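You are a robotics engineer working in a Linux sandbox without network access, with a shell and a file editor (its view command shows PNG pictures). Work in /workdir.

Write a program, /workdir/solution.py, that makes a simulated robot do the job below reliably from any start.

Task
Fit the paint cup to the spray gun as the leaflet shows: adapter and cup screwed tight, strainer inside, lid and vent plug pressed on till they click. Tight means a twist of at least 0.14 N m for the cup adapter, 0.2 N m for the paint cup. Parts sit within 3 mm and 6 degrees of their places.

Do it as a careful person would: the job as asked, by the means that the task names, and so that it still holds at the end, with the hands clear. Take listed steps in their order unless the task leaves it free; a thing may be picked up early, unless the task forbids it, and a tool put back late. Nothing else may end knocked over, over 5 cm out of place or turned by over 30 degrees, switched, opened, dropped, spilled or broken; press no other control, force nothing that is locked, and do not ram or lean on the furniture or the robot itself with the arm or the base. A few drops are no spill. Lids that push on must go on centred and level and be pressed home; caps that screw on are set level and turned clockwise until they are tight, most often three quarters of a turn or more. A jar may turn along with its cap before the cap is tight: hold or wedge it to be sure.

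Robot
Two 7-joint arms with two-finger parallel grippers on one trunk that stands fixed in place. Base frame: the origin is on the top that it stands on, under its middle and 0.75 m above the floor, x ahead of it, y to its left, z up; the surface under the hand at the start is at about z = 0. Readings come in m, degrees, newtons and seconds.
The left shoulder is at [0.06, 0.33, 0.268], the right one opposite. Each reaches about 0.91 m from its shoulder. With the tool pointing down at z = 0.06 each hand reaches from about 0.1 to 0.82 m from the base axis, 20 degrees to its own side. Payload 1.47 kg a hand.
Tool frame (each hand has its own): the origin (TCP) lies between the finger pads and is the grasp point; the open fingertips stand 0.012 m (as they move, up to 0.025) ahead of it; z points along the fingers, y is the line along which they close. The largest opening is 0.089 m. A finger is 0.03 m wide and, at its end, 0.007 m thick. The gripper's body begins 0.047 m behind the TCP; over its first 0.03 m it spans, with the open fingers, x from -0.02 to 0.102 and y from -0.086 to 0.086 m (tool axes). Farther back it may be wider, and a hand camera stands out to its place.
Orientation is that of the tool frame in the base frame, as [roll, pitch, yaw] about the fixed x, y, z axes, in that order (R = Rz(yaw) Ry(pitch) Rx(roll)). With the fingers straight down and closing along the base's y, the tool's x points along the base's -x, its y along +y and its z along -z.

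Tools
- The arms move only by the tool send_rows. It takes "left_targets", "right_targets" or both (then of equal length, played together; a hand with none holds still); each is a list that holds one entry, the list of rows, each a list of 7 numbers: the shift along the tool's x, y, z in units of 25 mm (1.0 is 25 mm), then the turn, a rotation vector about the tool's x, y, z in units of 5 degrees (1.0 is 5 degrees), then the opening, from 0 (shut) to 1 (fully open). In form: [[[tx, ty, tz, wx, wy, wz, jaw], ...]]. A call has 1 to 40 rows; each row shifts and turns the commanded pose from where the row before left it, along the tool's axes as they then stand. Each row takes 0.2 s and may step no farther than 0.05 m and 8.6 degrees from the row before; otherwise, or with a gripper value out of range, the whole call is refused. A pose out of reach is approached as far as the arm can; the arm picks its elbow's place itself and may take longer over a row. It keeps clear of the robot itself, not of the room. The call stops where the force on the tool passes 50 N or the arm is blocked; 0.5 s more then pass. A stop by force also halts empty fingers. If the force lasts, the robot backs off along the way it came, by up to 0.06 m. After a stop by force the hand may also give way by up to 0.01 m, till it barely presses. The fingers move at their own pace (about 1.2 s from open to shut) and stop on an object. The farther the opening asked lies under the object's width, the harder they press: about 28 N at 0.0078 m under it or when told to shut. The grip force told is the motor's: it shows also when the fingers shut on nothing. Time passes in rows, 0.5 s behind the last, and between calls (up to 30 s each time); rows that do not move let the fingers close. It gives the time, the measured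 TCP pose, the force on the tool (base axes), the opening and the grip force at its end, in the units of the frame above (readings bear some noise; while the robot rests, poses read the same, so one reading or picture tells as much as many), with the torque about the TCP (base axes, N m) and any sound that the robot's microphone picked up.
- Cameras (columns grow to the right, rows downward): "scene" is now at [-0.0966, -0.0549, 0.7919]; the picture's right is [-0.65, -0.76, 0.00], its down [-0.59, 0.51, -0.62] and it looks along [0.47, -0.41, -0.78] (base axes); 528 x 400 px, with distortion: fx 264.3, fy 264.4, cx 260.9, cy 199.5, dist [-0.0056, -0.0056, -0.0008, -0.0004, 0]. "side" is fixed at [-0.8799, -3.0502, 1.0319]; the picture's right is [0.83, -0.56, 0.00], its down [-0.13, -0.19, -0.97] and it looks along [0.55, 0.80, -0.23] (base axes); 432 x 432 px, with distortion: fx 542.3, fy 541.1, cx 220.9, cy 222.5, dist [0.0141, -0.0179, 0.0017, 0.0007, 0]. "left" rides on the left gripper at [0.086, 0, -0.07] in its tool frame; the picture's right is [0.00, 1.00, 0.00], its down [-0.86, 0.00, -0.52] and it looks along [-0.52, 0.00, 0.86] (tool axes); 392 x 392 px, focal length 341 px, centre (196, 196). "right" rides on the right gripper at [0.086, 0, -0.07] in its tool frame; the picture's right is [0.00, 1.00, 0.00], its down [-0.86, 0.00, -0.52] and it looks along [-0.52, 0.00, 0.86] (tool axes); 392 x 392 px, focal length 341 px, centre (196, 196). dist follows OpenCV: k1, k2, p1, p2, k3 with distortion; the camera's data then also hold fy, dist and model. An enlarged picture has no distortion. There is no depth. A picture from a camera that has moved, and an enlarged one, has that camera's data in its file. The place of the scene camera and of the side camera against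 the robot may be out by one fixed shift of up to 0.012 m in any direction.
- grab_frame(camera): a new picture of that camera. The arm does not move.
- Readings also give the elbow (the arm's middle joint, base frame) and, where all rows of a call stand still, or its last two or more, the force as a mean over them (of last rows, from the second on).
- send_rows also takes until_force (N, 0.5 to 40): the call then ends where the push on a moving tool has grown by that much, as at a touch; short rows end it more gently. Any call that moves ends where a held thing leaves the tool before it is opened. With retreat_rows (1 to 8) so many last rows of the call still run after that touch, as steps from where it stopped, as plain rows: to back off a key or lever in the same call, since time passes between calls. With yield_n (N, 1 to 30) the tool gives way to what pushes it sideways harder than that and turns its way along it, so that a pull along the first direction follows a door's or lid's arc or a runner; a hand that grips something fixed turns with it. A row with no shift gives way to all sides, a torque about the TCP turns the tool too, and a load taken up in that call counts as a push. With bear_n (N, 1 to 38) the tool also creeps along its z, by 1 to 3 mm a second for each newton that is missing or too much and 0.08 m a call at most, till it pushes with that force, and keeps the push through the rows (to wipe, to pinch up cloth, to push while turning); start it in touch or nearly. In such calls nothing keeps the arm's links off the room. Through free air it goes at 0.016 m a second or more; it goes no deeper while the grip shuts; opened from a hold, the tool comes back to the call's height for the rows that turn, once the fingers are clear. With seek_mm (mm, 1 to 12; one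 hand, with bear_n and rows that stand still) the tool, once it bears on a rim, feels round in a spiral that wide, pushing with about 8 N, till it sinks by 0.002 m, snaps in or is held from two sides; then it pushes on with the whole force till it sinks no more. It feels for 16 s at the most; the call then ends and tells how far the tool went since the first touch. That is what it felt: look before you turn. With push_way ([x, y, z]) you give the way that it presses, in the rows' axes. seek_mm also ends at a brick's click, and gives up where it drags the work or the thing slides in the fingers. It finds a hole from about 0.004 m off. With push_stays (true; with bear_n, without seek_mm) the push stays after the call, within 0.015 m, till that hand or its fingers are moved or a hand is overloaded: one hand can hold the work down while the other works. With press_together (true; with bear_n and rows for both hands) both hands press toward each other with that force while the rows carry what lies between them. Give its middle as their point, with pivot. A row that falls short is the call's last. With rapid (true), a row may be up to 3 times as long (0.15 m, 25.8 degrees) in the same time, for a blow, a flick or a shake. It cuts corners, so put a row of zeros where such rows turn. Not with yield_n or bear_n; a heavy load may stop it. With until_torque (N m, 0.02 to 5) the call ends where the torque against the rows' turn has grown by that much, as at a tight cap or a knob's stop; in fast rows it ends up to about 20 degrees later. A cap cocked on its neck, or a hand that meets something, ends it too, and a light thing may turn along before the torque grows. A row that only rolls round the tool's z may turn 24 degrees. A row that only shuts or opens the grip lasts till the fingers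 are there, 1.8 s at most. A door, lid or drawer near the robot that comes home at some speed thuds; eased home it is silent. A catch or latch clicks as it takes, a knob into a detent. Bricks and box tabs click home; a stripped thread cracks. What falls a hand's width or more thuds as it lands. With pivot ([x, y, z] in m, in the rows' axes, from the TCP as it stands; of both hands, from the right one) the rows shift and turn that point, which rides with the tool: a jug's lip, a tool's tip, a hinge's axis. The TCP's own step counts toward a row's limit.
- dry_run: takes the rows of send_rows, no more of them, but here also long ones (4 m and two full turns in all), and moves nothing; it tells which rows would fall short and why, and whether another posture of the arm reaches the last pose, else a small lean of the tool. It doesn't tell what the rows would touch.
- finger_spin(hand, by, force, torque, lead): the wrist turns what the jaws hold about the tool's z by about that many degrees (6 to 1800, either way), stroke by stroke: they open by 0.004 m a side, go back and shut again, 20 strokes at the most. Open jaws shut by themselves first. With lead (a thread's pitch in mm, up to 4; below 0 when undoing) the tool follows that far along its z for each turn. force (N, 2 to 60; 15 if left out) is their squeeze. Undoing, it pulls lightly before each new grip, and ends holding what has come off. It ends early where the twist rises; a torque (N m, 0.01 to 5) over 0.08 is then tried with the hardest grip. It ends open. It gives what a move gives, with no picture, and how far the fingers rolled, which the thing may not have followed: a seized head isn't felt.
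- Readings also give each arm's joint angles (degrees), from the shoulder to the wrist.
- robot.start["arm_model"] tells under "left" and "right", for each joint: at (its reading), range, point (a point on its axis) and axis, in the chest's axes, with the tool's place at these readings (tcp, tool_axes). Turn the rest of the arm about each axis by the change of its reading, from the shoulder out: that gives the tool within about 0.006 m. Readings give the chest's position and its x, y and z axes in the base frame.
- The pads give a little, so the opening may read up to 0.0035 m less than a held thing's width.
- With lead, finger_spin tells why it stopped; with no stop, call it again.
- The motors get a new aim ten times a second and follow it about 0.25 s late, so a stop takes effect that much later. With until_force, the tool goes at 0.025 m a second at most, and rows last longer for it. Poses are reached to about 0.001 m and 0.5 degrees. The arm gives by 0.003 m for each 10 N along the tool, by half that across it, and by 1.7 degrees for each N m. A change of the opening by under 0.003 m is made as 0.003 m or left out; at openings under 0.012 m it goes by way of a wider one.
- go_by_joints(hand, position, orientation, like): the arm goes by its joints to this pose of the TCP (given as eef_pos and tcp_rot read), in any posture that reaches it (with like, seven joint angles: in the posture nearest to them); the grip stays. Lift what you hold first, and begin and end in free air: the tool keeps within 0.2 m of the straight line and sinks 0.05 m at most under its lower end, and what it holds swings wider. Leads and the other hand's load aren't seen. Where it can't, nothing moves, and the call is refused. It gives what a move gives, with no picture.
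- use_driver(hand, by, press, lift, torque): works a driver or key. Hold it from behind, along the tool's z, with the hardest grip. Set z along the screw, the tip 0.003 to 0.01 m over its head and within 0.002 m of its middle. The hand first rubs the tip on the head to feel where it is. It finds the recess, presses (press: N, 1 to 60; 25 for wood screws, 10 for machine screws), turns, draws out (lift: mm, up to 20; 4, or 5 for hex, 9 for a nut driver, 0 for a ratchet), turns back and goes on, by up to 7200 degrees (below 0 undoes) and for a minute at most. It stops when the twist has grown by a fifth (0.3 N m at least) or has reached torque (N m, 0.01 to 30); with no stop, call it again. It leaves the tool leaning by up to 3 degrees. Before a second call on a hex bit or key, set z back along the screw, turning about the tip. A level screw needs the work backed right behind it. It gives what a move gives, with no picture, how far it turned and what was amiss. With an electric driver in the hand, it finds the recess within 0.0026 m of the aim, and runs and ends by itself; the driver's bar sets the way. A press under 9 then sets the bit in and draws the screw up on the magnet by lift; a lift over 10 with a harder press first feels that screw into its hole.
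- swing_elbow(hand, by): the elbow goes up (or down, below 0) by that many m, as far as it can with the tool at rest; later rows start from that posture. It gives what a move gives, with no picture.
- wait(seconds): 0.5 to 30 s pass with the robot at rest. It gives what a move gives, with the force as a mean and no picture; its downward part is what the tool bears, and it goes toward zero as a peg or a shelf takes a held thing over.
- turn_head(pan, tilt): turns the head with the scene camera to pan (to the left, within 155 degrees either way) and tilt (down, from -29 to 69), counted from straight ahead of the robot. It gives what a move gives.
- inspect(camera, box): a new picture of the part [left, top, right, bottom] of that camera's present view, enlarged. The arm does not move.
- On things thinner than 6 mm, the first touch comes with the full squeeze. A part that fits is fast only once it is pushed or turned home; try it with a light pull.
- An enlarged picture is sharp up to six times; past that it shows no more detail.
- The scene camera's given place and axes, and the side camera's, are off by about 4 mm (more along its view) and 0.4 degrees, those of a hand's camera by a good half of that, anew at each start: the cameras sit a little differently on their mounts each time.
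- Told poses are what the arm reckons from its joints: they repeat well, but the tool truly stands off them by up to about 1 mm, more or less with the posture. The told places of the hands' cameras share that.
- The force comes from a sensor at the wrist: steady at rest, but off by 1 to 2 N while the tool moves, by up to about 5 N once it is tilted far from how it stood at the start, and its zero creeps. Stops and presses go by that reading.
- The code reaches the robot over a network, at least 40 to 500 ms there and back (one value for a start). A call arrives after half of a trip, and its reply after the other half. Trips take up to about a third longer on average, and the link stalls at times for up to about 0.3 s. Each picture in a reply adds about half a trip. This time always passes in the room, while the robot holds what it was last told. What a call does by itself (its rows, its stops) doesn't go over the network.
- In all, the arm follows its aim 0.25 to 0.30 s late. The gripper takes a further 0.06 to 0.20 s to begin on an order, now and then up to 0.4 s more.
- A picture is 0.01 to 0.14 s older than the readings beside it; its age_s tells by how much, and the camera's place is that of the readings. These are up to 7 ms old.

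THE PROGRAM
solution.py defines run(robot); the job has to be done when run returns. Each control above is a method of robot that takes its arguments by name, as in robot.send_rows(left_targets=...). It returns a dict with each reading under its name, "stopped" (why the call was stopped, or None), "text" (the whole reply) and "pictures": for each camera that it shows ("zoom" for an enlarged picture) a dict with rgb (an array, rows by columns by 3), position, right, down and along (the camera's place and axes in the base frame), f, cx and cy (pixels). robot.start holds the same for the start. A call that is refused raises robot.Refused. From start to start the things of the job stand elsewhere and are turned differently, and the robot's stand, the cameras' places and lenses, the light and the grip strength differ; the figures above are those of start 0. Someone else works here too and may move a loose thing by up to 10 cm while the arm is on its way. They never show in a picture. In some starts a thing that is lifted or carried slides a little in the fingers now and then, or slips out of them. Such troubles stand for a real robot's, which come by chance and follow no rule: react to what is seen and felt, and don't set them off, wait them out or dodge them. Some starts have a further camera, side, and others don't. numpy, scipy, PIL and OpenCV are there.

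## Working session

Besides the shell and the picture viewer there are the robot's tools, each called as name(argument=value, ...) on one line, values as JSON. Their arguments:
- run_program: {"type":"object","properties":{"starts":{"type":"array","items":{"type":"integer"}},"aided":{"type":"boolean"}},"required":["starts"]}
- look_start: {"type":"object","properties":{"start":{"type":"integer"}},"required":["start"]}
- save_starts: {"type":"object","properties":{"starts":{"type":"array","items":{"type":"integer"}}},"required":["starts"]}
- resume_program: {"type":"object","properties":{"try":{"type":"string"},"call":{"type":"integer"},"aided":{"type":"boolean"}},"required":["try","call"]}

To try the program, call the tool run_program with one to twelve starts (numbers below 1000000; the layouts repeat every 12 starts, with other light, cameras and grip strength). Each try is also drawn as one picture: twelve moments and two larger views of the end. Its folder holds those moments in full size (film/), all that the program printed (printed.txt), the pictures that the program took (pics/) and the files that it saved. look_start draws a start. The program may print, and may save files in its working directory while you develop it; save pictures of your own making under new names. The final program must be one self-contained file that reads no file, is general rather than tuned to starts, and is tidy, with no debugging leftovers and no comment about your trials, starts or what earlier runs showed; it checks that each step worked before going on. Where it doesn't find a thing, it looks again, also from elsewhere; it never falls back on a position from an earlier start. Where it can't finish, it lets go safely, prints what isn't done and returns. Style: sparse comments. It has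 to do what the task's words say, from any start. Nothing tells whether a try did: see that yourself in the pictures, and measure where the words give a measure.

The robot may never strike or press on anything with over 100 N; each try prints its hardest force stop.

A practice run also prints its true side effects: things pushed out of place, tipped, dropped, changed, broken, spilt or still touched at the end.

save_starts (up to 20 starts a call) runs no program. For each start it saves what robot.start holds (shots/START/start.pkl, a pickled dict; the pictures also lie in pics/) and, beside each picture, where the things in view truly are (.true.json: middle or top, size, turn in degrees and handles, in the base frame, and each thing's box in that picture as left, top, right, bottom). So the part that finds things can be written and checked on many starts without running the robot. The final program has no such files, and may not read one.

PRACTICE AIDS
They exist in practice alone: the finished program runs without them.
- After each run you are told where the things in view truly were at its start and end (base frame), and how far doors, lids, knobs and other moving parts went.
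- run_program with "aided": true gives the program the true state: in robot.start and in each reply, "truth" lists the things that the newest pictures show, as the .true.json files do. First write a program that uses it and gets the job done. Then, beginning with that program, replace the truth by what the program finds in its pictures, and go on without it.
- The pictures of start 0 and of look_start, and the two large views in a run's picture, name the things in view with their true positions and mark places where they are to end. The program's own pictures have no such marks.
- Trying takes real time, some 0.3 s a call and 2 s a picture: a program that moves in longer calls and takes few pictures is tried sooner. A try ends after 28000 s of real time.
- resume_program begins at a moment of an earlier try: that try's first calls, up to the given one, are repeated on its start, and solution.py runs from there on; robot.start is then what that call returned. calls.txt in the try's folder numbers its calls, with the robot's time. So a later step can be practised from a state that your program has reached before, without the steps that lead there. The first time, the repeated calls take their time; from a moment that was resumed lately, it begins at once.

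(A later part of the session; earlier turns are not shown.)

```bash
cd /workdir && cat src/a_geometry.py src/b_models.py src/c_vision.py
```

```text
"""Fits the cup adapter, strainer, paint cup, lid and vent plug to the spray gun."""
import collections
import contextlib
import functools
import itertools

import cv2
import numpy as np
from scipy.sparse.csgraph import dijkstra
from scipy.spatial.transform import Rotation

MM = 0.001
X, Y, Z = np.eye(3)
DOWN = np.diag([-1.0, 1.0, -1.0])


class Trouble(Exception):
    """A step did not work out as planned."""


class Refusal(Trouble):
    """The robot would not make a move."""


# ---------------------------------------------------------------- geometry

def unit(v):
    v = np.asarray(v, float)
    return v / (np.linalg.norm(v, axis=-1, keepdims=True) + 1e-12)


def turn(axis, degrees):
    return Rotation.from_rotvec(np.radians(degrees) * unit(axis)).as_matrix()


def pose(position=(0, 0, 0), axes=np.eye(3)):
    T = np.eye(4)
    T[:3, :3], T[:3, 3] = axes, position
    return T


def apply(T, points):
    return np.asarray(points) @ T[:3, :3].T + T[:3, 3]


def apply_all(poses, points):
    return points @ poses[..., :3, :3].swapaxes(-1, -2) + poses[..., None, :3, 3]


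def mutual(a, b):
    squares = (a * a).sum(-1)[..., None] + (b * b).sum(-1)[..., None, :] - 2 * a @ b.swapaxes(-1, -2)
    return np.sqrt(np.maximum(squares, 0))


def inverse(T):
    return pose(-T[:3, :3].T @ T[:3, 3], T[:3, :3].T)


def shifted(T, by):
    return pose(T[:3, 3] + by, T[:3, :3])


def angle(a, b):
    return np.degrees(np.arccos(np.clip(unit(a) @ unit(b), -1, 1)))


def swing(a, b):
    """The least turn that takes direction a to direction b."""
    axis = np.cross(a, b)
    if np.linalg.norm(axis) < 1e-8:
        axis = np.cross(a, [0.6, 0.8, 0.01])
    return turn(axis, angle(a, b))


def apart(A, B):
    spin = Rotation.from_matrix(A[:3, :3].T @ B[:3, :3]).magnitude()
    return np.linalg.norm(A[:3, 3] - B[:3, 3]), np.degrees(spin)


def between(A, B, share):
    spin = Rotation.from_matrix(A[:3, :3].T @ B[:3, :3]).as_rotvec()
    return pose(A[:3, 3] + share * (B[:3, 3] - A[:3, 3]),
                A[:3, :3] @ Rotation.from_rotvec(share * spin).as_matrix())


def heading(degrees):
    return turn(Z, degrees) @ X


def ramp(value, low, high):
    return np.clip((value - low) / (high - low), 0, 1)


# ---------------------------------------------------------------- shapes (mm)

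ANY, RED, YELLOW, BLUE, GREY, DARK, BOARD, SLATE, PALE = range(9)


class Lines:
    """Straight edges: (from, to, a direction away from the solid, colour)."""

    def __init__(self, lines, middle=(0, 0, 0), spacing=1.0):
        self.middle = np.array(middle) * MM
        rows = []
        for start, end, out, key in lines:
            start, end = np.array(start, float), np.array(end, float)
            count = max(2, int(np.linalg.norm(end - start) / spacing))
            run = (end - start) / count
            rows += [((start + (k + 0.5) * run) * MM, run * MM, out, key) for k in range(count)]
        self.points, self.tangents, self.outs, self.keys = (np.array(v) for v in zip(*rows))

    def outline(self, eye):
        return facing(eye, self.points, self.tangents, self.outs, self.keys)


def loop(corners, z, key):
    """The edges round a level polygon whose corners run anticlockwise."""
    corners = np.array([(x, y, z) for x, y in corners], float)
    return [(a, b, unit(np.cross(b - a, Z)), key) for a, b in zip(corners, np.roll(corners, -1, 0))]


def rectangle(x, y):
    return [(x[0], y[0]), (x[1], y[0]), (x[1], y[1]), (x[0], y[1])]


def facing(eye, points, tangents, outs, keys):
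    """Outline points with normals square to the line of sight, and their lengths as seen."""
    normals = np.cross(tangents, unit(points - eye))
    lengths = np.linalg.norm(normals, axis=1)
    normals = unit(normals) * np.where((normals * outs).sum(1) < 0, -1, 1)[:, None]
    return points, normals, keys, lengths


def tip_of(opening):
    """How far the fingertips stand ahead of the TCP."""
    return np.sqrt(0.055 ** 2 - (opening / 2 - 0.009) ** 2) - 0.030


class Turned:
    """A solid of revolution: profile corners (z, radius, colour of the face that follows)."""

    def __init__(self, profile, spacing=0.8):
        self.z, self.r = (np.array([corner[k] for corner in profile]) * MM for k in (0, 1))
        self.colours = np.array([corner[2] for corner in profile])
        self.height, self.radius = self.z.max(), self.r.max()
        self.middle = Z * (self.z.min() + self.height) / 2
        self.spacing = spacing * MM
        rings = []
        for z, r in zip(self.z, self.r):
            if r > 0:
                count = int(2 * np.pi * r / self.spacing)
                a = np.arange(count) * 2 * np.pi / count
                out = np.stack([np.cos(a), np.sin(a), 0 * a], 1)
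                rings.append(np.hstack([r * out + z * Z, np.cross(Z, out) * self.spacing]))
        self.rings = np.vstack(rings)

    def cast(self, eye, rays):
        """Distance to and colour of the first face that each ray meets."""
        z0, z1, r0, r1 = self.z[:-1], self.z[1:], self.r[:-1], self.r[1:]
        flat = z0 == z1
        slope = (r1 - r0) / np.where(flat, 1, z1 - z0)
        dz, at_eye = rays[:, 2:], r0 + slope * (eye[2] - z0)
        a = 1 - dz ** 2 - (slope * dz) ** 2
        b = rays[:, :2] @ eye[:2, None] - at_eye * slope * dz
        with np.errstate(all="ignore"):
            root = np.sqrt(b * b - a * (eye[:2] @ eye[:2] - at_eye ** 2))
            t = np.where(flat, (z0 - eye[2]) / dz, np.stack([(-b - root) / a, (-b + root) / a]))
            r = np.hypot(eye[0] + t * rays[:, :1], eye[1] + t * rays[:, 1:2])
            within = np.where(flat, (r - r0) * (r - r1), (eye[2] + t * dz - z0) * (eye[2] + t * dz - z1)) <= 0
        t = np.where(within, t, np.inf).min(0)
        return t.min(1), np.where(np.isfinite(t.min(1)), self.colours[t.argmin(1)], -1)

    def outline(self, eye):
        pieces = [self.rings]
        away, bearing = np.hypot(eye[0], eye[1]), np.arctan2(eye[1], eye[0])
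        for z0, z1, r0, r1 in zip(self.z, self.z[1:], self.r, self.r[1:]):
            at_eye = r0 + (r1 - r0) * (eye[2] - z0) / max(z1 - z0, 1e-9)
            if z1 - z0 > MM and abs(at_eye) < away:
                count = int((z1 - z0) / self.spacing) + 1
                for a in bearing + np.arccos(at_eye / away) * np.array([-1, 1]):
                    out = np.array([np.cos(a), np.sin(a), 0])
                    start, run = r0 * out + z0 * Z, ((r1 - r0) * out + (z1 - z0) * Z) / count
                    points = start + (np.arange(count) + 0.5)[:, None] * run
                    pieces.append(np.hstack([points, np.tile(run, (count, 1))]))
        points, tangents = np.hsplit(np.vstack(pieces), 2)
        _, normals, _, lengths = facing(eye, points, tangents, points - self.middle, None)
        far = np.linalg.norm(points - eye, axis=1)
        (t_in, inner), (t_out, outer) = (self.cast(eye, unit(points + k * 0.15 * MM * normals - eye))
                                         for k in (-1, 1))
        seen = self.cast(eye, unit(points - eye))[0] > far - 0.3 * MM
        seen &= np.maximum(t_in, t_out) > far - 0.3 * MM
        vivid = [np.isin(side, (RED, YELLOW, BLUE)) & (inner != outer) for side in (inner, outer)]
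        keys = np.where(vivid[0], inner, np.where(vivid[1], outer, ANY))
        normals = normals * np.where(vivid[1] & ~vivid[0], -1, 1)[:, None]
        lengths = lengths * np.where(inner == outer, 0.5, 1)
        return points[seen], normals[seen], keys[seen], lengths[seen]


class Block:
    """A box, or with is_round a cylinder about z, grown by pad."""

    def __init__(self, T, half, is_round=False, pad=0.0):
        self.T, self.half, self.is_round, self.pad = T, np.array(half, float), is_round, pad
        self.inverse = inverse(T)

    def moved(self, T):
        return Block(T @ self.T, self.half, self.is_round, self.pad)

    def grown(self, by):
        return Block(self.T, self.half, self.is_round, self.pad + by)

    def distance(self, points):
        local = np.abs(apply(self.inverse, points))
        if self.is_round:
            local[..., 0], local[..., 1] = np.hypot(local[..., 0], local[..., 1]), 0
        x, y, z = (local[..., k] - self.half[k] for k in range(3))
        outside = np.sqrt(np.maximum(x, 0) ** 2 + np.maximum(y, 0) ** 2 + np.maximum(z, 0) ** 2)
        return outside + np.minimum(np.maximum(np.maximum(x, y), z), 0) - self.pad

    def entry(self, eye, rays, margin):
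        """How far each ray runs before it enters."""
        normals = np.array([heading(a) for a in range(0, 180, 30 if self.is_round or self.pad else 90)] + [Z])
        if self.pad:
            normals = np.vstack([normals, unit(normals[:6:2] + Z), unit(normals[:6:2] - Z)])
        half = self.half[[0] * 6 + [2]] if self.is_round else np.abs(normals) @ self.half
        half = half + self.pad + margin
        start, run = normals @ apply(self.inverse, eye), rays @ (self.T[:3, :3] @ normals.T) + 1e-12
        middle, reach = -start / run, half / np.abs(run)
        near, far = (middle - reach).max(-1), (middle + reach).min(-1)
        return np.where((near < far) & (near > 0), near, np.inf)


def box(x, y, z):
    spans = np.array([x, y, z]) * MM
    return Block(pose(spans.mean(1)), np.ptp(spans, axis=1) / 2)


def post(radius, z, x=0.0, y=0.0):
    return Block(pose(np.array([x, y, np.mean(z)]) * MM), np.array([radius, radius, np.ptp(z) / 2]) * MM, True)


def rod(start, end, radius):
    start, end = np.array(start), np.array(end)
    return Block(pose((start + end) / 2, swing(Z, end - start)), Z * np.linalg.norm(end - start) / 2, pad=radius)


def placed(blocks, T):
    return [block.moved(T) for block in blocks]


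def room(blocks, points, radii=0.0):
    """The least gap between the blocks and each set of balls, (..., n, 3) with radii (n); at most 5 cm."""
    least = np.full(points.shape[:-1], 0.05) + radii
    flat = points.reshape(-1, 3)
    if len(flat):
        low, high = flat.min(0), flat.max(0)
        middle, extent = (low + high) / 2, np.linalg.norm(high - low) / 2 + np.max(radii) + 0.05
        for block in blocks:
            if block.distance(middle) < extent:
                least = np.minimum(least, block.distance(points))
    return (least - radii).min(-1)


class Part:
    """A part, with z up as mounted from its lowest point.

    The heights of that point over the inlet are: where it meets the part below, where it is safely
    in, where it rests loose, and its seat.
    """

    def __init__(self, name, colour, profile, bulk, grip, heights, twist=0.0, click=False):
        self.name, self.colour, self.twist, self.click = name, colour, twist, click
        self.profile = profile
        self.shape = Turned(profile, 0.8 if max(r for _, r, _ in profile) < 20 else 1.6)
        self.blocks = [post(r, (z0, z1)) for z0, z1, r in bulk]
        self.grip, self.width = np.array(grip[:2]) * MM, 2 * grip[2] * MM
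        self.entry, self.inside, self.rest, self.seat = np.array(heights) * MM
        around = np.array([heading(a) for a in range(0, 360, 20)])
        self.skin = np.vstack([(around * r + Z * z) * MM for z0, z1, r in bulk
                               for z in np.linspace(z0, z1, 2 + int((z1 - z0) / 15))])


ADAPTER = Part("cup adapter", BLUE,
               [(0, 0, GREY), (0, 5.7, GREY), (7.7, 5.7, BLUE), (7.7, 12.15, BLUE), (23.5, 12.15, BLUE),
                (23.5, 8.1, GREY), (32.6, 8.1, GREY), (32.6, 5.95, GREY), (31.6, 5, GREY), (23.5, 5, BLUE),
                (23.5, 0, BLUE)],
               bulk=[(0, 8, 5.7), (8, 24, 12.4), (24, 33, 8.1)], grip=(8, 24, 12.4),
               heights=(0, -1.5, -3, -7.6), twist=0.14)
STRAINER = Part("paint strainer", YELLOW,
                [(1, 0, GREY), (1, 4.45, GREY), (19.1, 4.45, YELLOW), (19.1, 6.75, YELLOW), (20.4, 6.75, YELLOW),
                 (20.4, 5.45, YELLOW), (32.5, 5.45, YELLOW), (32.5, 0, YELLOW)],
                bulk=[(0, 19, 4.5), (19, 20.5, 6.8), (20.5, 33, 5.5)], grip=(21, 33, 5.5),
                heights=(25, 14, 6, 6))
CUP = Part("paint cup", PALE,
           [(0, 0, GREY), (0, 11, GREY), (12, 11, GREY), (27.8, 28.1, GREY), (83.9, 28.1, GREY), (83.9, 26, GREY),
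            (28, 26, GREY), (14, 8, GREY), (14, 0, GREY)],
           bulk=[(0, 14, 12), (14, 21, 20), (21, 84, 28)], grip=(30, 84, 28),
           heights=(39, 25, 21, 16), twist=0.2)
LID = Part("cup lid", SLATE,
           [(0, 0, DARK), (0, 30.1, DARK), (11.4, 30.1, DARK), (11.4, 7.55, DARK), (15, 7.55, DARK), (15, 4.3, DARK),
            (13.9, 3.2, DARK), (9, 3.2, DARK), (9, 0, DARK)],
           bulk=[(0, 11.5, 30.3), (11.5, 15, 7.6)], grip=(0, 11.5, 30.3),
           heights=(100, 95, 92, 91), click=True)
PLUG = Part("vent plug", RED,
            [(0, 0, RED), (0, 3, RED), (7.2, 3, RED), (7.2, 7.37, RED), (17.7, 7.37, RED), (19, 6.3, RED),
             (19, 0, RED)],
            bulk=[(0, 7, 3), (7, 19, 7.5)], grip=(7, 19, 7.5),
            heights=(106, 103.5, 100, 99), click=True)
PARTS = [ADAPTER, STRAINER, CUP, LID, PLUG]

# The gun's frame has its origin in the inlet's mouth and the nozzle towards -x.
INLET_HEIGHT = 168 * MM
INLET = Turned([(-12.5, 9.5, GREY), (0, 9.5, GREY), (0, 7.15, GREY), (-1, 6.15, GREY), (-12.8, 6.15, GREY),
                (-12.8, 0, GREY)], 0.6)
GUN_BLOCKS = [box((-48, 88), (-50, 50), (-168, -156)), box((38, 81), (-12, 12), (-156, -40)),
              box((8, 40), (-6, 6), (-99, -40)), box((-29, 67), (-12.5, 12.5), (-41, -13)),
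              box((20, 88), (-12, 12), (-41, -3)), box((31, 60), (-3, 3), (-3, 12)), post(9.5, (-13, 0)),
              box((-48, -28), (-17, 17), (-44, -10)), box((-58, -48), (-5, 5), (-40, -14))]

GUN_LINES = Lines(loop(rectangle((-47.5, 87.5), (-50, 50)), -156, GREY), (20, 0, -156), 3)

BOARD_TOP = 8 * MM
HOLDERS = [(-128.5, 45.8, 11, 6, 10), (-128.4, -39.1, 9.5, 4.7, 21), (-50.5, -65.1, 8.3, 3.3, 9),
           (123.2, 56.8, 16.5, 11.5, 10)]
BOARD_BLOCKS = [box((-155, 155), (-90, 90), (-30, 0))] + [post(r, (-1, h), x, y) for x, y, r, _, h in HOLDERS]

BOARD_LINES = Lines(loop(rectangle((-155, 155), (-90, 90)), 0, BOARD) + [
    line for x, y, _, bore, height in HOLDERS
    for line in loop([(x, y) + bore * heading(a)[:2] for a in range(0, 360, 30)], height, DARK)], spacing=3)

TABLE = box((-3000, 3000), (-3000, 3000), (-500, 0))
MAST = [post(54, (0, 55)), post(40, (50, 90)), box((-110, 73), (-27, 27), (83, 108)),
        rod([-0.01, 0, 0.11], [-0.15, 0, 0.72], 0.022), box((-190, -60), (-90, 90), (700, 830))]


CAMERA = pose([0.086, 0, -0.07], turn(Y, -31.15) @ turn(Z, 90))
WIDEST = 0.0887
# Sections of the gripper's body: distance behind the TCP, half thickness, half width, squareness.
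HOUSING = np.array([(47, 20, 50, 6), (62, 23, 53, 5), (85, 27, 53, 3.5), (120, 33, 49, 2.5), (150, 38, 44, 2.2),
                    (170, 39, 39, 2)])


def hand_blocks(opening):
    """The hand in tool axes: the fingers, and what lies behind them."""
    half, tip = opening / 2 / MM, tip_of(opening) / MM
    knuckle = 54 + 34 * (opening / 0.089) ** 0.8
    fingers = []
    for side in (-1, 1):
        fingers += [box((-16, 16), (side * half, side * (half + 7)), (tip - 39, tip)),
                    box((-9, 9), (side * (half + 7), side * (half + 13.5)), (tip - 39, tip - 8)),
                    box((-15, 15), (side * (half + 1), side * (half + 17)), (-50, tip - 38))]
    return fingers, [box((-9, 9), (-knuckle, knuckle), (-85, tip - 54)),
                     box((-28, 28), (-53, 53), (-95, -47)), box((-37, 37), (-52, 52), (-160, -95)),
                     box((-59, -30), (-19, 19), (-121, -79)), box((30, 80), (-6, 6), (-127, -85)),
                     box((72, 113), (-17, 17), (-100, -64))]


def finger_lines(opening):
    """The fingers' edges that the hand's own camera sees, in tool axes."""
    half, tip = opening / 2 / MM + 0.05, tip_of(opening) / MM
    lines = []
    for s in (-1, 1):
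        back = s * (half + 6.77)
        lines += [((-11, s * half, tip - 1.44), (11, s * half, tip - 1.44), -s * Y, DARK),
                  ((-13.97, s * half, tip - 33), (-13.97, s * half, tip - 5), -s * Y, DARK),
                  ((16.53, back, tip - 12), (16.53, back, tip - 4), s * Y, DARK),
                  ((15.53, s * (half + 2.6), tip - 1.51), (15.53, s * (half + 5.3), tip - 1.51), Z, DARK)]
    return Lines(lines, CAMERA[:3, 3] / MM, 0.7)


def surface(blocks, spacing):
    """Points all over the faces of boxes."""
    points = []
    for block in blocks:
        grid = np.array(list(itertools.product(*(np.linspace(-h, h, 2 + int(2 * h / spacing)) for h in block.half))))
        points.append(apply(block.T, grid[(np.abs(grid) > block.half - 1e-9).any(1)]))
    return np.vstack(points)


def housing(opening, spacing):
    """Points all over the gripper's body and knuckles."""
    back = np.linspace(47, 170, 2 + int(123 * MM / spacing))[:, None]
    a, b, n = (np.interp(back, HOUSING[:, 0], HOUSING[:, k]) for k in (1, 2, 3))
    around = np.linspace(0, 2 * np.pi, 4 * int(0.1 / spacing), endpoint=False)
    x, y = np.cos(around), np.sin(around)
    size = (np.abs(x) ** n + np.abs(y) ** n) ** (-1 / n)
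    rings = np.dstack([a * size * x, b * size * y, -back + 0 * x])
    half, tip, share = opening / 2 / MM, tip_of(opening) / MM, opening / WIDEST
    bends = [(half + 13, tip - 40), (half + 32, tip - 55), (53 + 35 * share ** 0.8, -36 - 30 * share ** 1.25),
             (53, -52 - 36 * share ** 0.6)]
    knuckles = [(x, side * y, z) for start, end in zip(bends, bends[1:]) for x in (-8, 8) for side in (-1, 1)
                for y, z in np.linspace(start, end, 2 + int(0.04 / spacing))]
    return np.vstack([*rings, rings[0] * [0.4, 0.4, 1], knuckles]) * MM


def hand_balls(opening, fine, load=np.zeros((0, 3))):
    """The hand and its load as points in tool axes, with the gap that each should keep."""
    fingers, body = hand_blocks(opening)
    fingers, spacing = surface(fingers, 0.0055 if fine else 0.022), 0.011 if fine else 0.025
    body = np.vstack([housing(opening, spacing), surface(body[3:], spacing)])
    gaps = np.array([0.7, 3.5, 2] if fine else [6, 11, 8]) * MM
    return np.vstack([fingers, body, load]), np.repeat(gaps, [len(fingers), len(body), len(load)])


# ---------------------------------------------------------------- pictures

def camera_of(picture):
    axes = np.array([picture["right"], picture["down"], picture["along"]]).T
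    return pose(picture["position"], Rotation.from_matrix(axes).as_matrix())


class View:
    """A picture with its camera, as log brightness and colour maps."""

    def __init__(self, picture, T, white=(0, 0)):
        self.T, self.eye = T, T[:3, 3]
        self.f = picture["f"]
        self.centre = np.array([picture["cx"], picture["cy"]]) - 0.5
        self.rgb = picture["rgb"]
        self.size = np.array(self.rgb.shape[1::-1])
        self.front = np.full(self.rgb.shape[:2], 9, np.float32)
        self.balance(white)

    def balance(self, white):
        log = np.log(cv2.GaussianBlur(self.rgb.astype(np.float32), (0, 0), 0.8) + 6)
        self.light = log.mean(2)
        self.a = a = log[..., 0] - log[..., 1] - np.float32(white[0])
        self.b = b = log[..., 1] - log[..., 2] - np.float32(white[1])
        grey = 1 - ramp(a + b, 0.1, 0.4)
        yellow = ramp(b - a, 0.22, 0.75)
        above = self.light - np.median(self.light)
        self.maps = {
            RED: ramp(a - b, 0.2, 0.9), YELLOW: yellow, BLUE: ramp(-a - b, 0.15, 1.0),
            GREY: grey, DARK: -0.8 * self.light, BOARD: ramp(b - a, -0.02, 0.1) * (1 - grey) * (1 - yellow),
            SLATE: grey * ramp(-above, 0.1, 0.35), PALE: grey * ramp(above, 0.15, 0.45),
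            ANY: np.dstack([self.light, 1.3 * a, 1.3 * b])}

    def project(self, points):
        local = (np.asarray(points) - self.eye) @ self.T[:3, :3]
        depth = np.maximum(local[..., 2], 1e-3)
        return self.centre + self.f * local[..., :2] / depth[..., None], depth

    def ray(self, uv):
        return unit((uv - self.centre) / self.f @ self.T[:3, :2].T + self.T[:3, 2])

    def on_level(self, uv, z):
        ray = self.ray(uv)
        return self.eye + ray * (z - self.eye[2]) / np.minimum(ray[..., 2:], -1e-3)

    def hide(self, blocks, margin=0.0):
        """Notes how far each line of sight runs before it meets one of the blocks."""
        rays = self.ray(np.dstack(np.meshgrid(*(np.arange(1.5, n, 4) for n in self.size))))
        front = np.min([block.entry(self.eye, rays, margin) for block in blocks], 0).clip(0, 9).astype(np.float32)
        front = cv2.resize(cv2.erode(front, np.ones((3, 3))), tuple(self.size), interpolation=cv2.INTER_NEAREST)
        self.front = np.minimum(self.front, front)
        return self

    def shows(self, points):
        uv, depth = self.project(points)
        return (depth > 0.02) & (self.sample(self.front, uv) * ((uv > 1) & (uv < self.size - 2)).all(-1) > np.linalg.norm(points - self.eye, axis=-1) - 2 * MM)

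    def sample(self, image, uv, border=cv2.BORDER_CONSTANT):
        grid = np.float32(uv).reshape(-1, uv.shape[-2], 2)
        values = cv2.remap(np.float32(image), grid, None, cv2.INTER_LINEAR, borderMode=border)
        return values.reshape(uv.shape[:-1] + image.shape[2:])

    def edges(self, uv, normal, keys, reach):
        """Edge strength, 0 to 1, along each outward normal from -reach to reach pixels."""
        steps = np.arange(-reach - 1, reach + 2)
        side = normal[:, ::-1] * [1, -1]
        line = uv[:, None] + steps[:, None] * normal[:, None]
        strength = np.zeros((len(uv), 2 * reach + 1))
        for key in set(keys):
            rows = keys == key
            values = sum(self.sample(self.maps[key], line[rows] + k * side[rows, None], cv2.BORDER_REPLICATE)
                         for k in (-1.5, 0, 1.5)) / 3
            drop = values[:, :-2] - values[:, 2:]
            strength[rows] = np.linalg.norm(drop, axis=2) if key == ANY else np.maximum(drop, 0)
        return strength ** 2 / (strength ** 2 + 0.12 ** 2), strength


class Fit:
    """Pulls the outline of a model onto the edges of one or more views."""

    def __init__(self, model, views, T, spread, axes=np.eye(3), slack=0.7 * MM):
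        self.models = model if isinstance(model, list) else [model] * len(views)
        self.views, self.T, self.axes = views, T, axes
        self.moved = np.zeros(6 + 2 * len(views))
        loose = [slack * (len(views) > 1) + 1e-6] * (2 * len(views))
        self.prior = np.concatenate([spread[:3], np.radians(spread[3:]), loose]) ** -2.0

    def outline(self, index):
        view = self.views[index]
        points, normals, keys, lengths = self.models[index].outline(apply(inverse(self.T), view.eye))
        points, normals = apply(self.T, points), normals @ self.T[:3, :3].T
        uv, depth = view.project(points)
        scale = view.f / depth
        uv = uv + self.moved[6 + 2 * index:8 + 2 * index] * scale[:, None]
        seen = view.shows(points) if len(uv) else np.zeros(0, bool)
        flat = normals @ view.T[:3, :2]
        stretch = scale / np.linalg.norm(flat, axis=1)
        return [v[seen] for v in (points, normals, keys, lengths, uv, unit(flat), scale, stretch)]

    def nudge(self, change):
        self.moved[:len(change)] += change
        middle = apply(self.T, self.models[0].middle)
        spin = Rotation.from_rotvec(self.axes @ change[3:6]).as_matrix()
        self.T = pose(middle + self.axes @ change[:3] + spin @ (self.T[:3, 3] - middle), spin @ self.T[:3, :3])
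        return self

    def step(self, blur):
        middle = apply(self.T, self.models[0].middle)
        rows, offsets, weights, widths = [], [], [], []
        for index, view in enumerate(self.views):
            points, normals, keys, _, uv, flat, scale, stretch = self.outline(index)
            if len(points) < 5:
                continue
            width = max(blur * scale.mean(), 1.3)
            reach = int(min(2.5 * width + 1, 60))
            strength, raw = view.edges(uv, flat, keys, reach)
            steps = np.arange(-reach, reach + 1)
            peak = (raw[:, 1:-1] >= raw[:, :-2]) & (raw[:, 1:-1] >= raw[:, 2:])
            liking = peak * (strength * np.exp(-0.5 * (steps / width) ** 2))[:, 1:-1]
            each, best = np.arange(len(uv)), liking.argmax(1) + 1
            left, top, right = (raw[each, best + k] for k in (-1, 0, 1))
            offsets.append(steps[best] + np.clip(0.5 * (right - left) / (2 * top - left - right + 1e-6), -1, 1))
            weights.append(strength[each, best] * peak[each, best - 1])
            widths.append(np.full(len(uv), max(0.4 * width, 0.6)))
            row = np.zeros((len(uv), len(self.moved)))
            row[:, :3] = normals @ self.axes * stretch[:, None]
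            row[:, 3:6] = np.cross(points - middle, normals) @ self.axes * stretch[:, None]
            row[:, 6 + 2 * index:8 + 2 * index] = flat * scale[:, None]
            rows.append(row)
        if not rows:
            return
        J, offsets, weights, widths = (np.concatenate(v) for v in (rows, offsets, weights, widths))
        change = np.zeros(len(self.moved))
        for _ in range(4):
            w = weights / (widths ** 2 + (offsets - J @ change) ** 2) / 8
            change = np.linalg.solve((J.T * w) @ J + np.diag(self.prior),
                                     (J.T * w) @ offsets - self.prior * self.moved)
        self.nudge(change)

    def refine(self, start, end=0.2 * MM, steps=9):
        for blur in np.geomspace(start, end, steps):
            self.step(blur)
        return self

    def judge(self, blur=0.2 * MM):
        """Sets share, the part of the outline that lies on edges, and score, its length less the rest."""
        found = total = 0.0
        self.shares = []
        for index, view in enumerate(self.views):
            _, _, keys, lengths, uv, flat, scale, _ = self.outline(index)
            if len(uv) < 5:
                continue
            reach = int(max(blur * scale.mean(), 1))
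            strength = view.edges(uv, flat, keys, reach)[0]
            strength = strength * np.exp(-0.5 * (np.arange(-reach, reach + 1) / (0.8 * reach + 0.5)) ** 2)
            hit = strength.max(1) @ lengths
            self.shares.append(hit / lengths.sum())
            found, total = found + hit, total + lengths.sum()
        self.share, self.score, self.length = found / (total + 1e-9), found - 0.35 * total, total
        return self


def best_fit(shape, views, T, spread, axes=np.eye(3)):
    """The best of several fits that begin round about T. The spread is in mm and degrees along the axes."""
    spread = np.array(spread) * [MM, MM, MM, 1, 1, 1]
    fits = [Fit(shape, views, T, spread, axes).refine(2.5 * MM).judge()]
    for shift in np.vstack([views[0].T[:3, :2].T, -views[0].T[:3, :2].T]) @ axes:
        change = np.append(shift * np.minimum(spread[:3], 2.5 * MM), np.zeros(3))
        fits.append(Fit(shape, views, T, spread, axes).nudge(change).refine(1.2 * MM, steps=7).judge())
    return max(fits, key=lambda fit: fit.share - 0.006 * fit.prior @ fit.moved ** 2)


def slid_fit(shape, view, T, axes):
    """The best fit of a shape that may have slid and turned between two pads, which face along the y of axes."""
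    across = view.T[:3, 1] @ axes * [1, 0, 1]
    fits = [Fit(shape, [view], T, [8 * MM, 0.3 * MM, 8 * MM, 0.3, 12, 0.3], axes)
            .nudge(np.array([*across * slide * MM, 0, np.radians(tilt), 0])).refine(2 * MM, steps=7).judge()
            for slide in range(-20, 21, 4) for tilt in (-15, 0, 15)]
    return max(fits, key=lambda fit: fit.score)
```

```bash
cd /workdir && cat src/d_arm.py src/e_motion.py
```

```text
# ---------------------------------------------------------------- arm kinematics

class Chain:
    """An arm's joints and links, for many postures (radians) at once."""

    RADII = np.array([55, 50, 46, 46, 48, 48, 52, 50, 42, 42, 48, 46, 36, 42, 46, 42, 39]) * MM
    LEVERS = np.array([0.5, 0.55, 0.4, 0.45, 0.22, 0.28, 0.11])
    BEHIND, STIFF = (0.25, 0.185), 0.03

    def __init__(self, start, side):
        model = start["arm_model"][side]
        chest = pose(start["chest position"], np.array(start["chest axes"]).T)
        self.rest, self.limits = np.radians(model["at"]), np.radians(model["range"])
        self.points = apply(chest, model["point"])
        self.axes = unit(np.array(model["axis"]) @ chest[:3, :3].T)
        self.tool = chest @ pose(model["tcp"], Rotation.from_matrix(np.array(model["tool_axes"]).T).as_matrix())
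        self.cross = np.array([np.cross(np.eye(3), axis) for axis in self.axes])
        self.shoulder = self.points[0]
        foot = self.shoulder * [1, 1, 0]
        self.stand = [rod(foot, foot + 0.2 * Z, 0.047), post(65, (0, 14), *foot[:2] / MM),
                      rod(foot + 0.02 * Z, foot + [-0.09, 0, 0.02], 0.025)]

    def forward(self, q):
        """Tool poses, and the joints' points and axes."""
        q = np.atleast_2d(q) - self.rest
        R, t = np.tile(np.eye(3), (len(q), 1, 1)), np.zeros((len(q), 3))
        points, axes = [], []
        for i, K in enumerate(self.cross):
            points.append(R @ self.points[i] + t)
            axes.append(R @ self.axes[i])
            R = R @ (np.eye(3) + np.sin(q[:, i, None, None]) * K + (1 - np.cos(q[:, i, None, None])) * (K @ K))
            t = points[-1] - R @ self.points[i]
        T = np.tile(np.eye(4), (len(q), 1, 1))
        T[:, :3, :3], T[:, :3, 3] = R, t
        return T @ self.tool, np.stack(points, 1), np.stack(axes, 1)

    def solve(self, q, goal, rounds):
        """The postures nearest to q that reach goal, and which of them do."""
        q = np.atleast_2d(q).copy()
        for _ in range(rounds):
            T, points, axes = self.forward(q)
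            spin = Rotation.from_matrix(goal[..., :3, :3] @ T[:, :3, :3].transpose(0, 2, 1)).as_rotvec()
            miss = np.hstack([goal[..., :3, 3] - T[:, :3, 3], 0.25 * spin])
            J = np.concatenate([np.cross(axes, T[:, None, :3, 3] - points), 0.25 * axes], 2)
            step = (J @ np.linalg.solve(J.transpose(0, 2, 1) @ J + 2e-4 * np.eye(6), miss[..., None]))[..., 0]
            step *= np.minimum(1, 0.5 / (np.abs(step).max(1, keepdims=True) + 1e-9))
            q = np.clip(q + step, self.limits[:, 0] + 0.07, self.limits[:, 1] - 0.07)
        return q, np.linalg.norm(miss, axis=1) < MM

    def agility(self, q):
        """How far each posture is from a singular one."""
        T, points, axes = self.forward(q)
        J = np.concatenate([np.cross(axes, T[:, None, :3, 3] - points), 0.25 * axes], 2)
        return np.linalg.svd(J, compute_uv=False)[:, -1]

    def links(self, q):
        """Tool poses, and ball centres along the upper arm (0-6), the forearm (7-11) and the wrist (12-16)."""
        T, P, A = self.forward(q)
        upper, (a, b, c) = unit(P[:, 2] - P[:, 1]), (np.sign(self.axes[0, 2]) * A[:, k] for k in (1, 3, 5))
        fore = A[:, 4] * np.sign(((P[:, 4] - P[:, 3]) * A[:, 4]).sum(1, keepdims=True))
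        shoulder, elbow, wrist, bend = P[:, 1], P[:, 3], P[:, 4], P[:, 4] - 0.2 * fore
        balls = [shoulder + out * a + up * upper
                 for out, up in ((-0.02, 0), (0.085, 0), (0.085, 0.065), (0.045, 0.125), (0, 0.18), (0, 0.24))]
        balls += [elbow + 0.015 * b, elbow - 0.085 * b, (elbow + bend) / 2 - 0.1 * b, bend - 0.08 * b,
                  wrist - 0.18 * fore, wrist - 0.11 * fore,
                  wrist + 0.055 * c - 0.05 * fore, wrist + 0.045 * c, wrist - 0.015 * c]
        balls += [T[:, :3, 3] - back * T[:, :3, 2] for back in self.BEHIND]
        return T, np.stack(balls, 1)

    def gap(self, q, blocks, balls, with_hand=True):
        """The least room at each posture: against the arm itself, and the blocks against its links or hand too."""
        T, links = self.links(q)
        hand, radii = apply_all(T, balls[0]), balls[1]
        gaps = [room(blocks, links[:, 1:], self.RADII[1:] + 3 * MM), room(self.stand, links[:, 8:], self.RADII[8:]),
                (mutual(hand, links[:, :12]) - radii[:, None] - self.RADII[:12]).min((1, 2)),
                (mutual(links[:, 11:], links[:, :5]) - self.RADII[11:, None] - self.RADII[:5]).min((1, 2))]
        return np.min(gaps + ([room(blocks + self.stand, hand, radii)] if with_hand else []), 0)

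    def route(self, start, goal, blocks, balls, random):
        """A short way through free postures: a road map whose edges are checked as they are needed."""
        ends = np.array([start, goal])
        tight = np.minimum(self.gap(ends, blocks, balls), 0.02) - 2 * MM

        def free(q):
            far = np.abs(q[:, None] - ends) @ self.LEVERS
            return self.gap(q, blocks, balls) >= np.minimum((tight + 0.08 * far).min(1), 0.02)

        def passable(a, b):
            q = a + np.linspace(0, 1, 3 + int(np.abs(b - a) @ self.LEVERS / 0.025))[1:-1, None] * (b - a)
            return all(free(q[k::5]).all() for k in (2, 0, 4, 1, 3) if k < len(q))

        if passable(start, goal):
            return [start, goal]
        for count, width in ((80, 0.35), (200, 0.6), (400, 1.0)):
            nodes = start + np.clip(random.uniform(-0.3, 1.3, (count, 1)), 0, 1) * (goal - start)
            nodes += random.normal(0, width, (count, 7)) * random.uniform(0.2, 1, (count, 1))
            nodes = np.clip(nodes, self.limits[:, 0] + 0.1, self.limits[:, 1] - 0.1)
            nodes = np.vstack([ends, nodes[free(nodes) & (self.agility(nodes) > self.STIFF)]])
            lengths = np.linalg.norm((nodes[:, None] - nodes) * self.LEVERS, axis=2) ** 1.3 + 0.03
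            checked = set()
            for _ in range(count):
                before = dijkstra(lengths, indices=1, return_predecessors=True)[1]
                way = [0]
                while before[way[-1]] >= 0:
                    way.append(before[way[-1]])
                if way[-1] != 1:
                    break
                for edge in zip(way, way[1:]):
                    if edge not in checked and not passable(*nodes[list(edge)]):
                        lengths[edge] = lengths[edge[::-1]] = 0
                        break
                    checked.add(edge)
                else:
                    return list(nodes[way])
        raise Trouble("no free way for the arm")


# ---------------------------------------------------------------- one arm of the robot

class Arm:
    """Moves one arm, and looks through its hand's camera."""

    def __init__(self, robot, side):
        self.robot, self.side, self.chain = robot, side, Chain(robot.start, side)
        self.mount, self.white, self.calibrated = CAMERA, np.zeros(2), False
        self.take(robot.start)
        self.gape, self.settled = self.opening, True
        self.part = self.hold = None
        self.clicks = 0

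    def take(self, reply):
        def reading(name):
            return np.array(reply[f"{self.side}_{name}"])

        self.T = pose(reading("eef_pos"), Rotation.from_euler("xyz", reading("tcp_rot"), degrees=True).as_matrix())
        self.q, self.opening = np.radians(reading("joint angles")), float(reading("opening"))
        self.force, self.torque = reading("ft_force"), reading("torque")

    def ask(self, name, **arguments):
        try:
            return getattr(self.robot, name)(**arguments)
        except self.robot.Refused as refusal:
            raise Refusal(f"{name} was refused: {refusal}") from None

    def call(self, name, **arguments):
        reply = self.ask(name, **arguments)
        self.take(reply)
        self.settled = name == "wait"
        self.clicks += any(sound in str(reply.get("heard")) for sound in ("snap", "click"))
        if self.part and (self.opening < 2 * MM or "left the tool" in (reply["stopped"] or "")):
            self.take(self.ask("wait", seconds=1.5))
            if self.opening < 2 * MM:
                part, self.part = self.part, None
                raise Trouble(f"the {part.name} slipped out of the hand")
        return reply

    def settle(self):
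        if not self.settled:
            self.call("wait", seconds=0.6)

    def send(self, rows, **options):
        jaw = float(np.clip(self.gape / WIDEST, 0, 1))
        rows = [[float(v) for v in row] + [jaw] for row in rows]
        return self.call("send_rows", **{f"{self.side}_targets": [rows]}, **options)

    def move(self, goal, step=0.02, **options):
        """Goes straight to a pose; a short way is taken in rows of about step."""
        far, spin = apart(self.T, goal)
        count = int(np.clip(np.ceil(max(far / step, spin / 6)), 1, 40))
        poses = [between(self.T, goal, k / count) for k in range(count + 1)]
        steps = [inverse(a) @ b for a, b in zip(poses, poses[1:])]
        return self.send([[*S[:3, 3] / 0.025, *Rotation.from_matrix(S[:3, :3]).as_rotvec(degrees=True) / 5]
                          for S in steps], **options)

    def reach(self, goal, within=1.5 * MM, short=0.0, **options):
        """Goes straight to a pose, and makes sure that it got there; a touch may stop it this much short."""
        for _ in range(3):
            stopped = self.move(goal, **options)["stopped"]
            far, spin = apart(self.T, goal)
            if stopped or far < within and spin < np.degrees(within / 0.05):
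                break
        if far > max(within, short if stopped else 2.5 * MM) or spin > max(2, np.degrees(within / 0.05)):
            raise Trouble(f"the {self.side} hand stopped {far / MM:.0f} mm short ({stopped})")

    def jaws(self, gape):
        self.gape = gape
        return self.send([np.zeros(6)])

    def hop(self, q):
        """Goes by the joints to a posture near by, and tells whether the robot would."""
        T = self.chain.forward(q)[0][0]
        try:
            reply = self.call("go_by_joints", hand=self.side, position=T[:3, 3].tolist(),
                              orientation=Rotation.from_matrix(T[:3, :3]).as_euler("xyz", degrees=True).tolist(),
                              like=np.degrees(q).tolist())
        except Refusal:
            return False
        if reply["stopped"] or np.abs(np.diff(self.chain.links([self.q, q])[1], axis=0)).max() > 0.08:
            raise Trouble(f"the {self.side} arm left its way ({reply['stopped']})")
        return True

    def follow(self, way):
        """Goes through postures, in hops short enough to keep to the planned way."""
        for start, goal in zip(way, way[1:]):
            length = np.abs(goal - start) @ Chain.LEVERS
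            left = length
            while left > 0.002:
                for stride in left / np.ceil(left / 0.45) * np.array([1, 0.7, 1.3, 0.4, 0.2]):
                    q = goal + (start - goal) * max(left - stride, 0) / length
                    if (stride >= left or self.chain.agility(q)[0] > Chain.STIFF or stride < 0.1) and self.hop(q):
                        break
                else:
                    raise Trouble(f"the {self.side} arm finds no way")
                left -= stride

    def blocks(self, q=None):
        (T,), (balls,) = self.chain.links(self.q if q is None else q)
        return ([Block(pose(c), (0, 0, 0), pad=r) for c, r in zip(balls, Chain.RADII)] + self.chain.stand
                + placed(sum(hand_blocks(self.opening), []), T))

    def balls(self):
        load = apply(self.hold, self.part.skin) if self.part else np.zeros((0, 3))
        return hand_balls(self.opening, False, load)

    def picture(self, box=None):
        self.settle()
        if box is None:
            picture = self.ask("grab_frame", camera=self.side)["pictures"][self.side]
        else:
            picture = self.ask("inspect", camera=self.side, box=[int(v) for v in box])["pictures"]["zoom"]
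        # The picture tells the tool's axes more finely than the readings do.
        self.T = pose(self.T[:3, 3], camera_of(picture)[:3, :3] @ CAMERA[:3, :3].T)
        return picture

    def look(self, point=None, size=0.0):
        """A view of everything, or of a field of this size round a point."""
        box = None
        if point is not None:
            local = apply(inverse(self.T @ self.mount), point)
            scale = 341 / max(local[2], 0.01)
            half = int(np.clip(size * scale / 2, 33, 196))
            middle = np.clip(196 + local[:2] * scale, half, 392 - half).astype(int)
            box = [*middle - half, *middle + half]
        view = View(self.picture(box), self.T @ self.mount, self.white)
        fingers, body = hand_blocks(self.opening)
        return view.hide(placed(fingers + body[:2], self.T) + self.blocks()[:12] + self.chain.stand)

    def is_askew(self):
        return abs(self.hold[1, 2]) > 0.1

    def load(self):
        return placed(self.part.blocks, self.T @ self.hold) if self.part else []

    def calibrate(self):
        """Finds where the camera truly sits on the hand, from how it sees the fingers."""
        models, views = [], []
        for gape, boxes in ((0.022, [(108, 216, 284, 392)]), (0.053, [(70, 140, 322, 392)]),
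                            (WIDEST, [(0, 200, 192, 392), (200, 200, 392, 392)])):
            self.jaws(gape)
            for box in boxes:
                views.append(View(self.picture(box), CAMERA))
                models.append(finger_lines(self.opening))
        fit = Fit(models, views, np.eye(4), [2 * MM] * 3 + [0.15] * 3, slack=0).refine(4 * MM, steps=12).judge()
        if fit.share < 0.5:
            raise Trouble("the fingers are not seen clearly")
        self.mount, self.calibrated = inverse(fit.T) @ CAMERA, True
```

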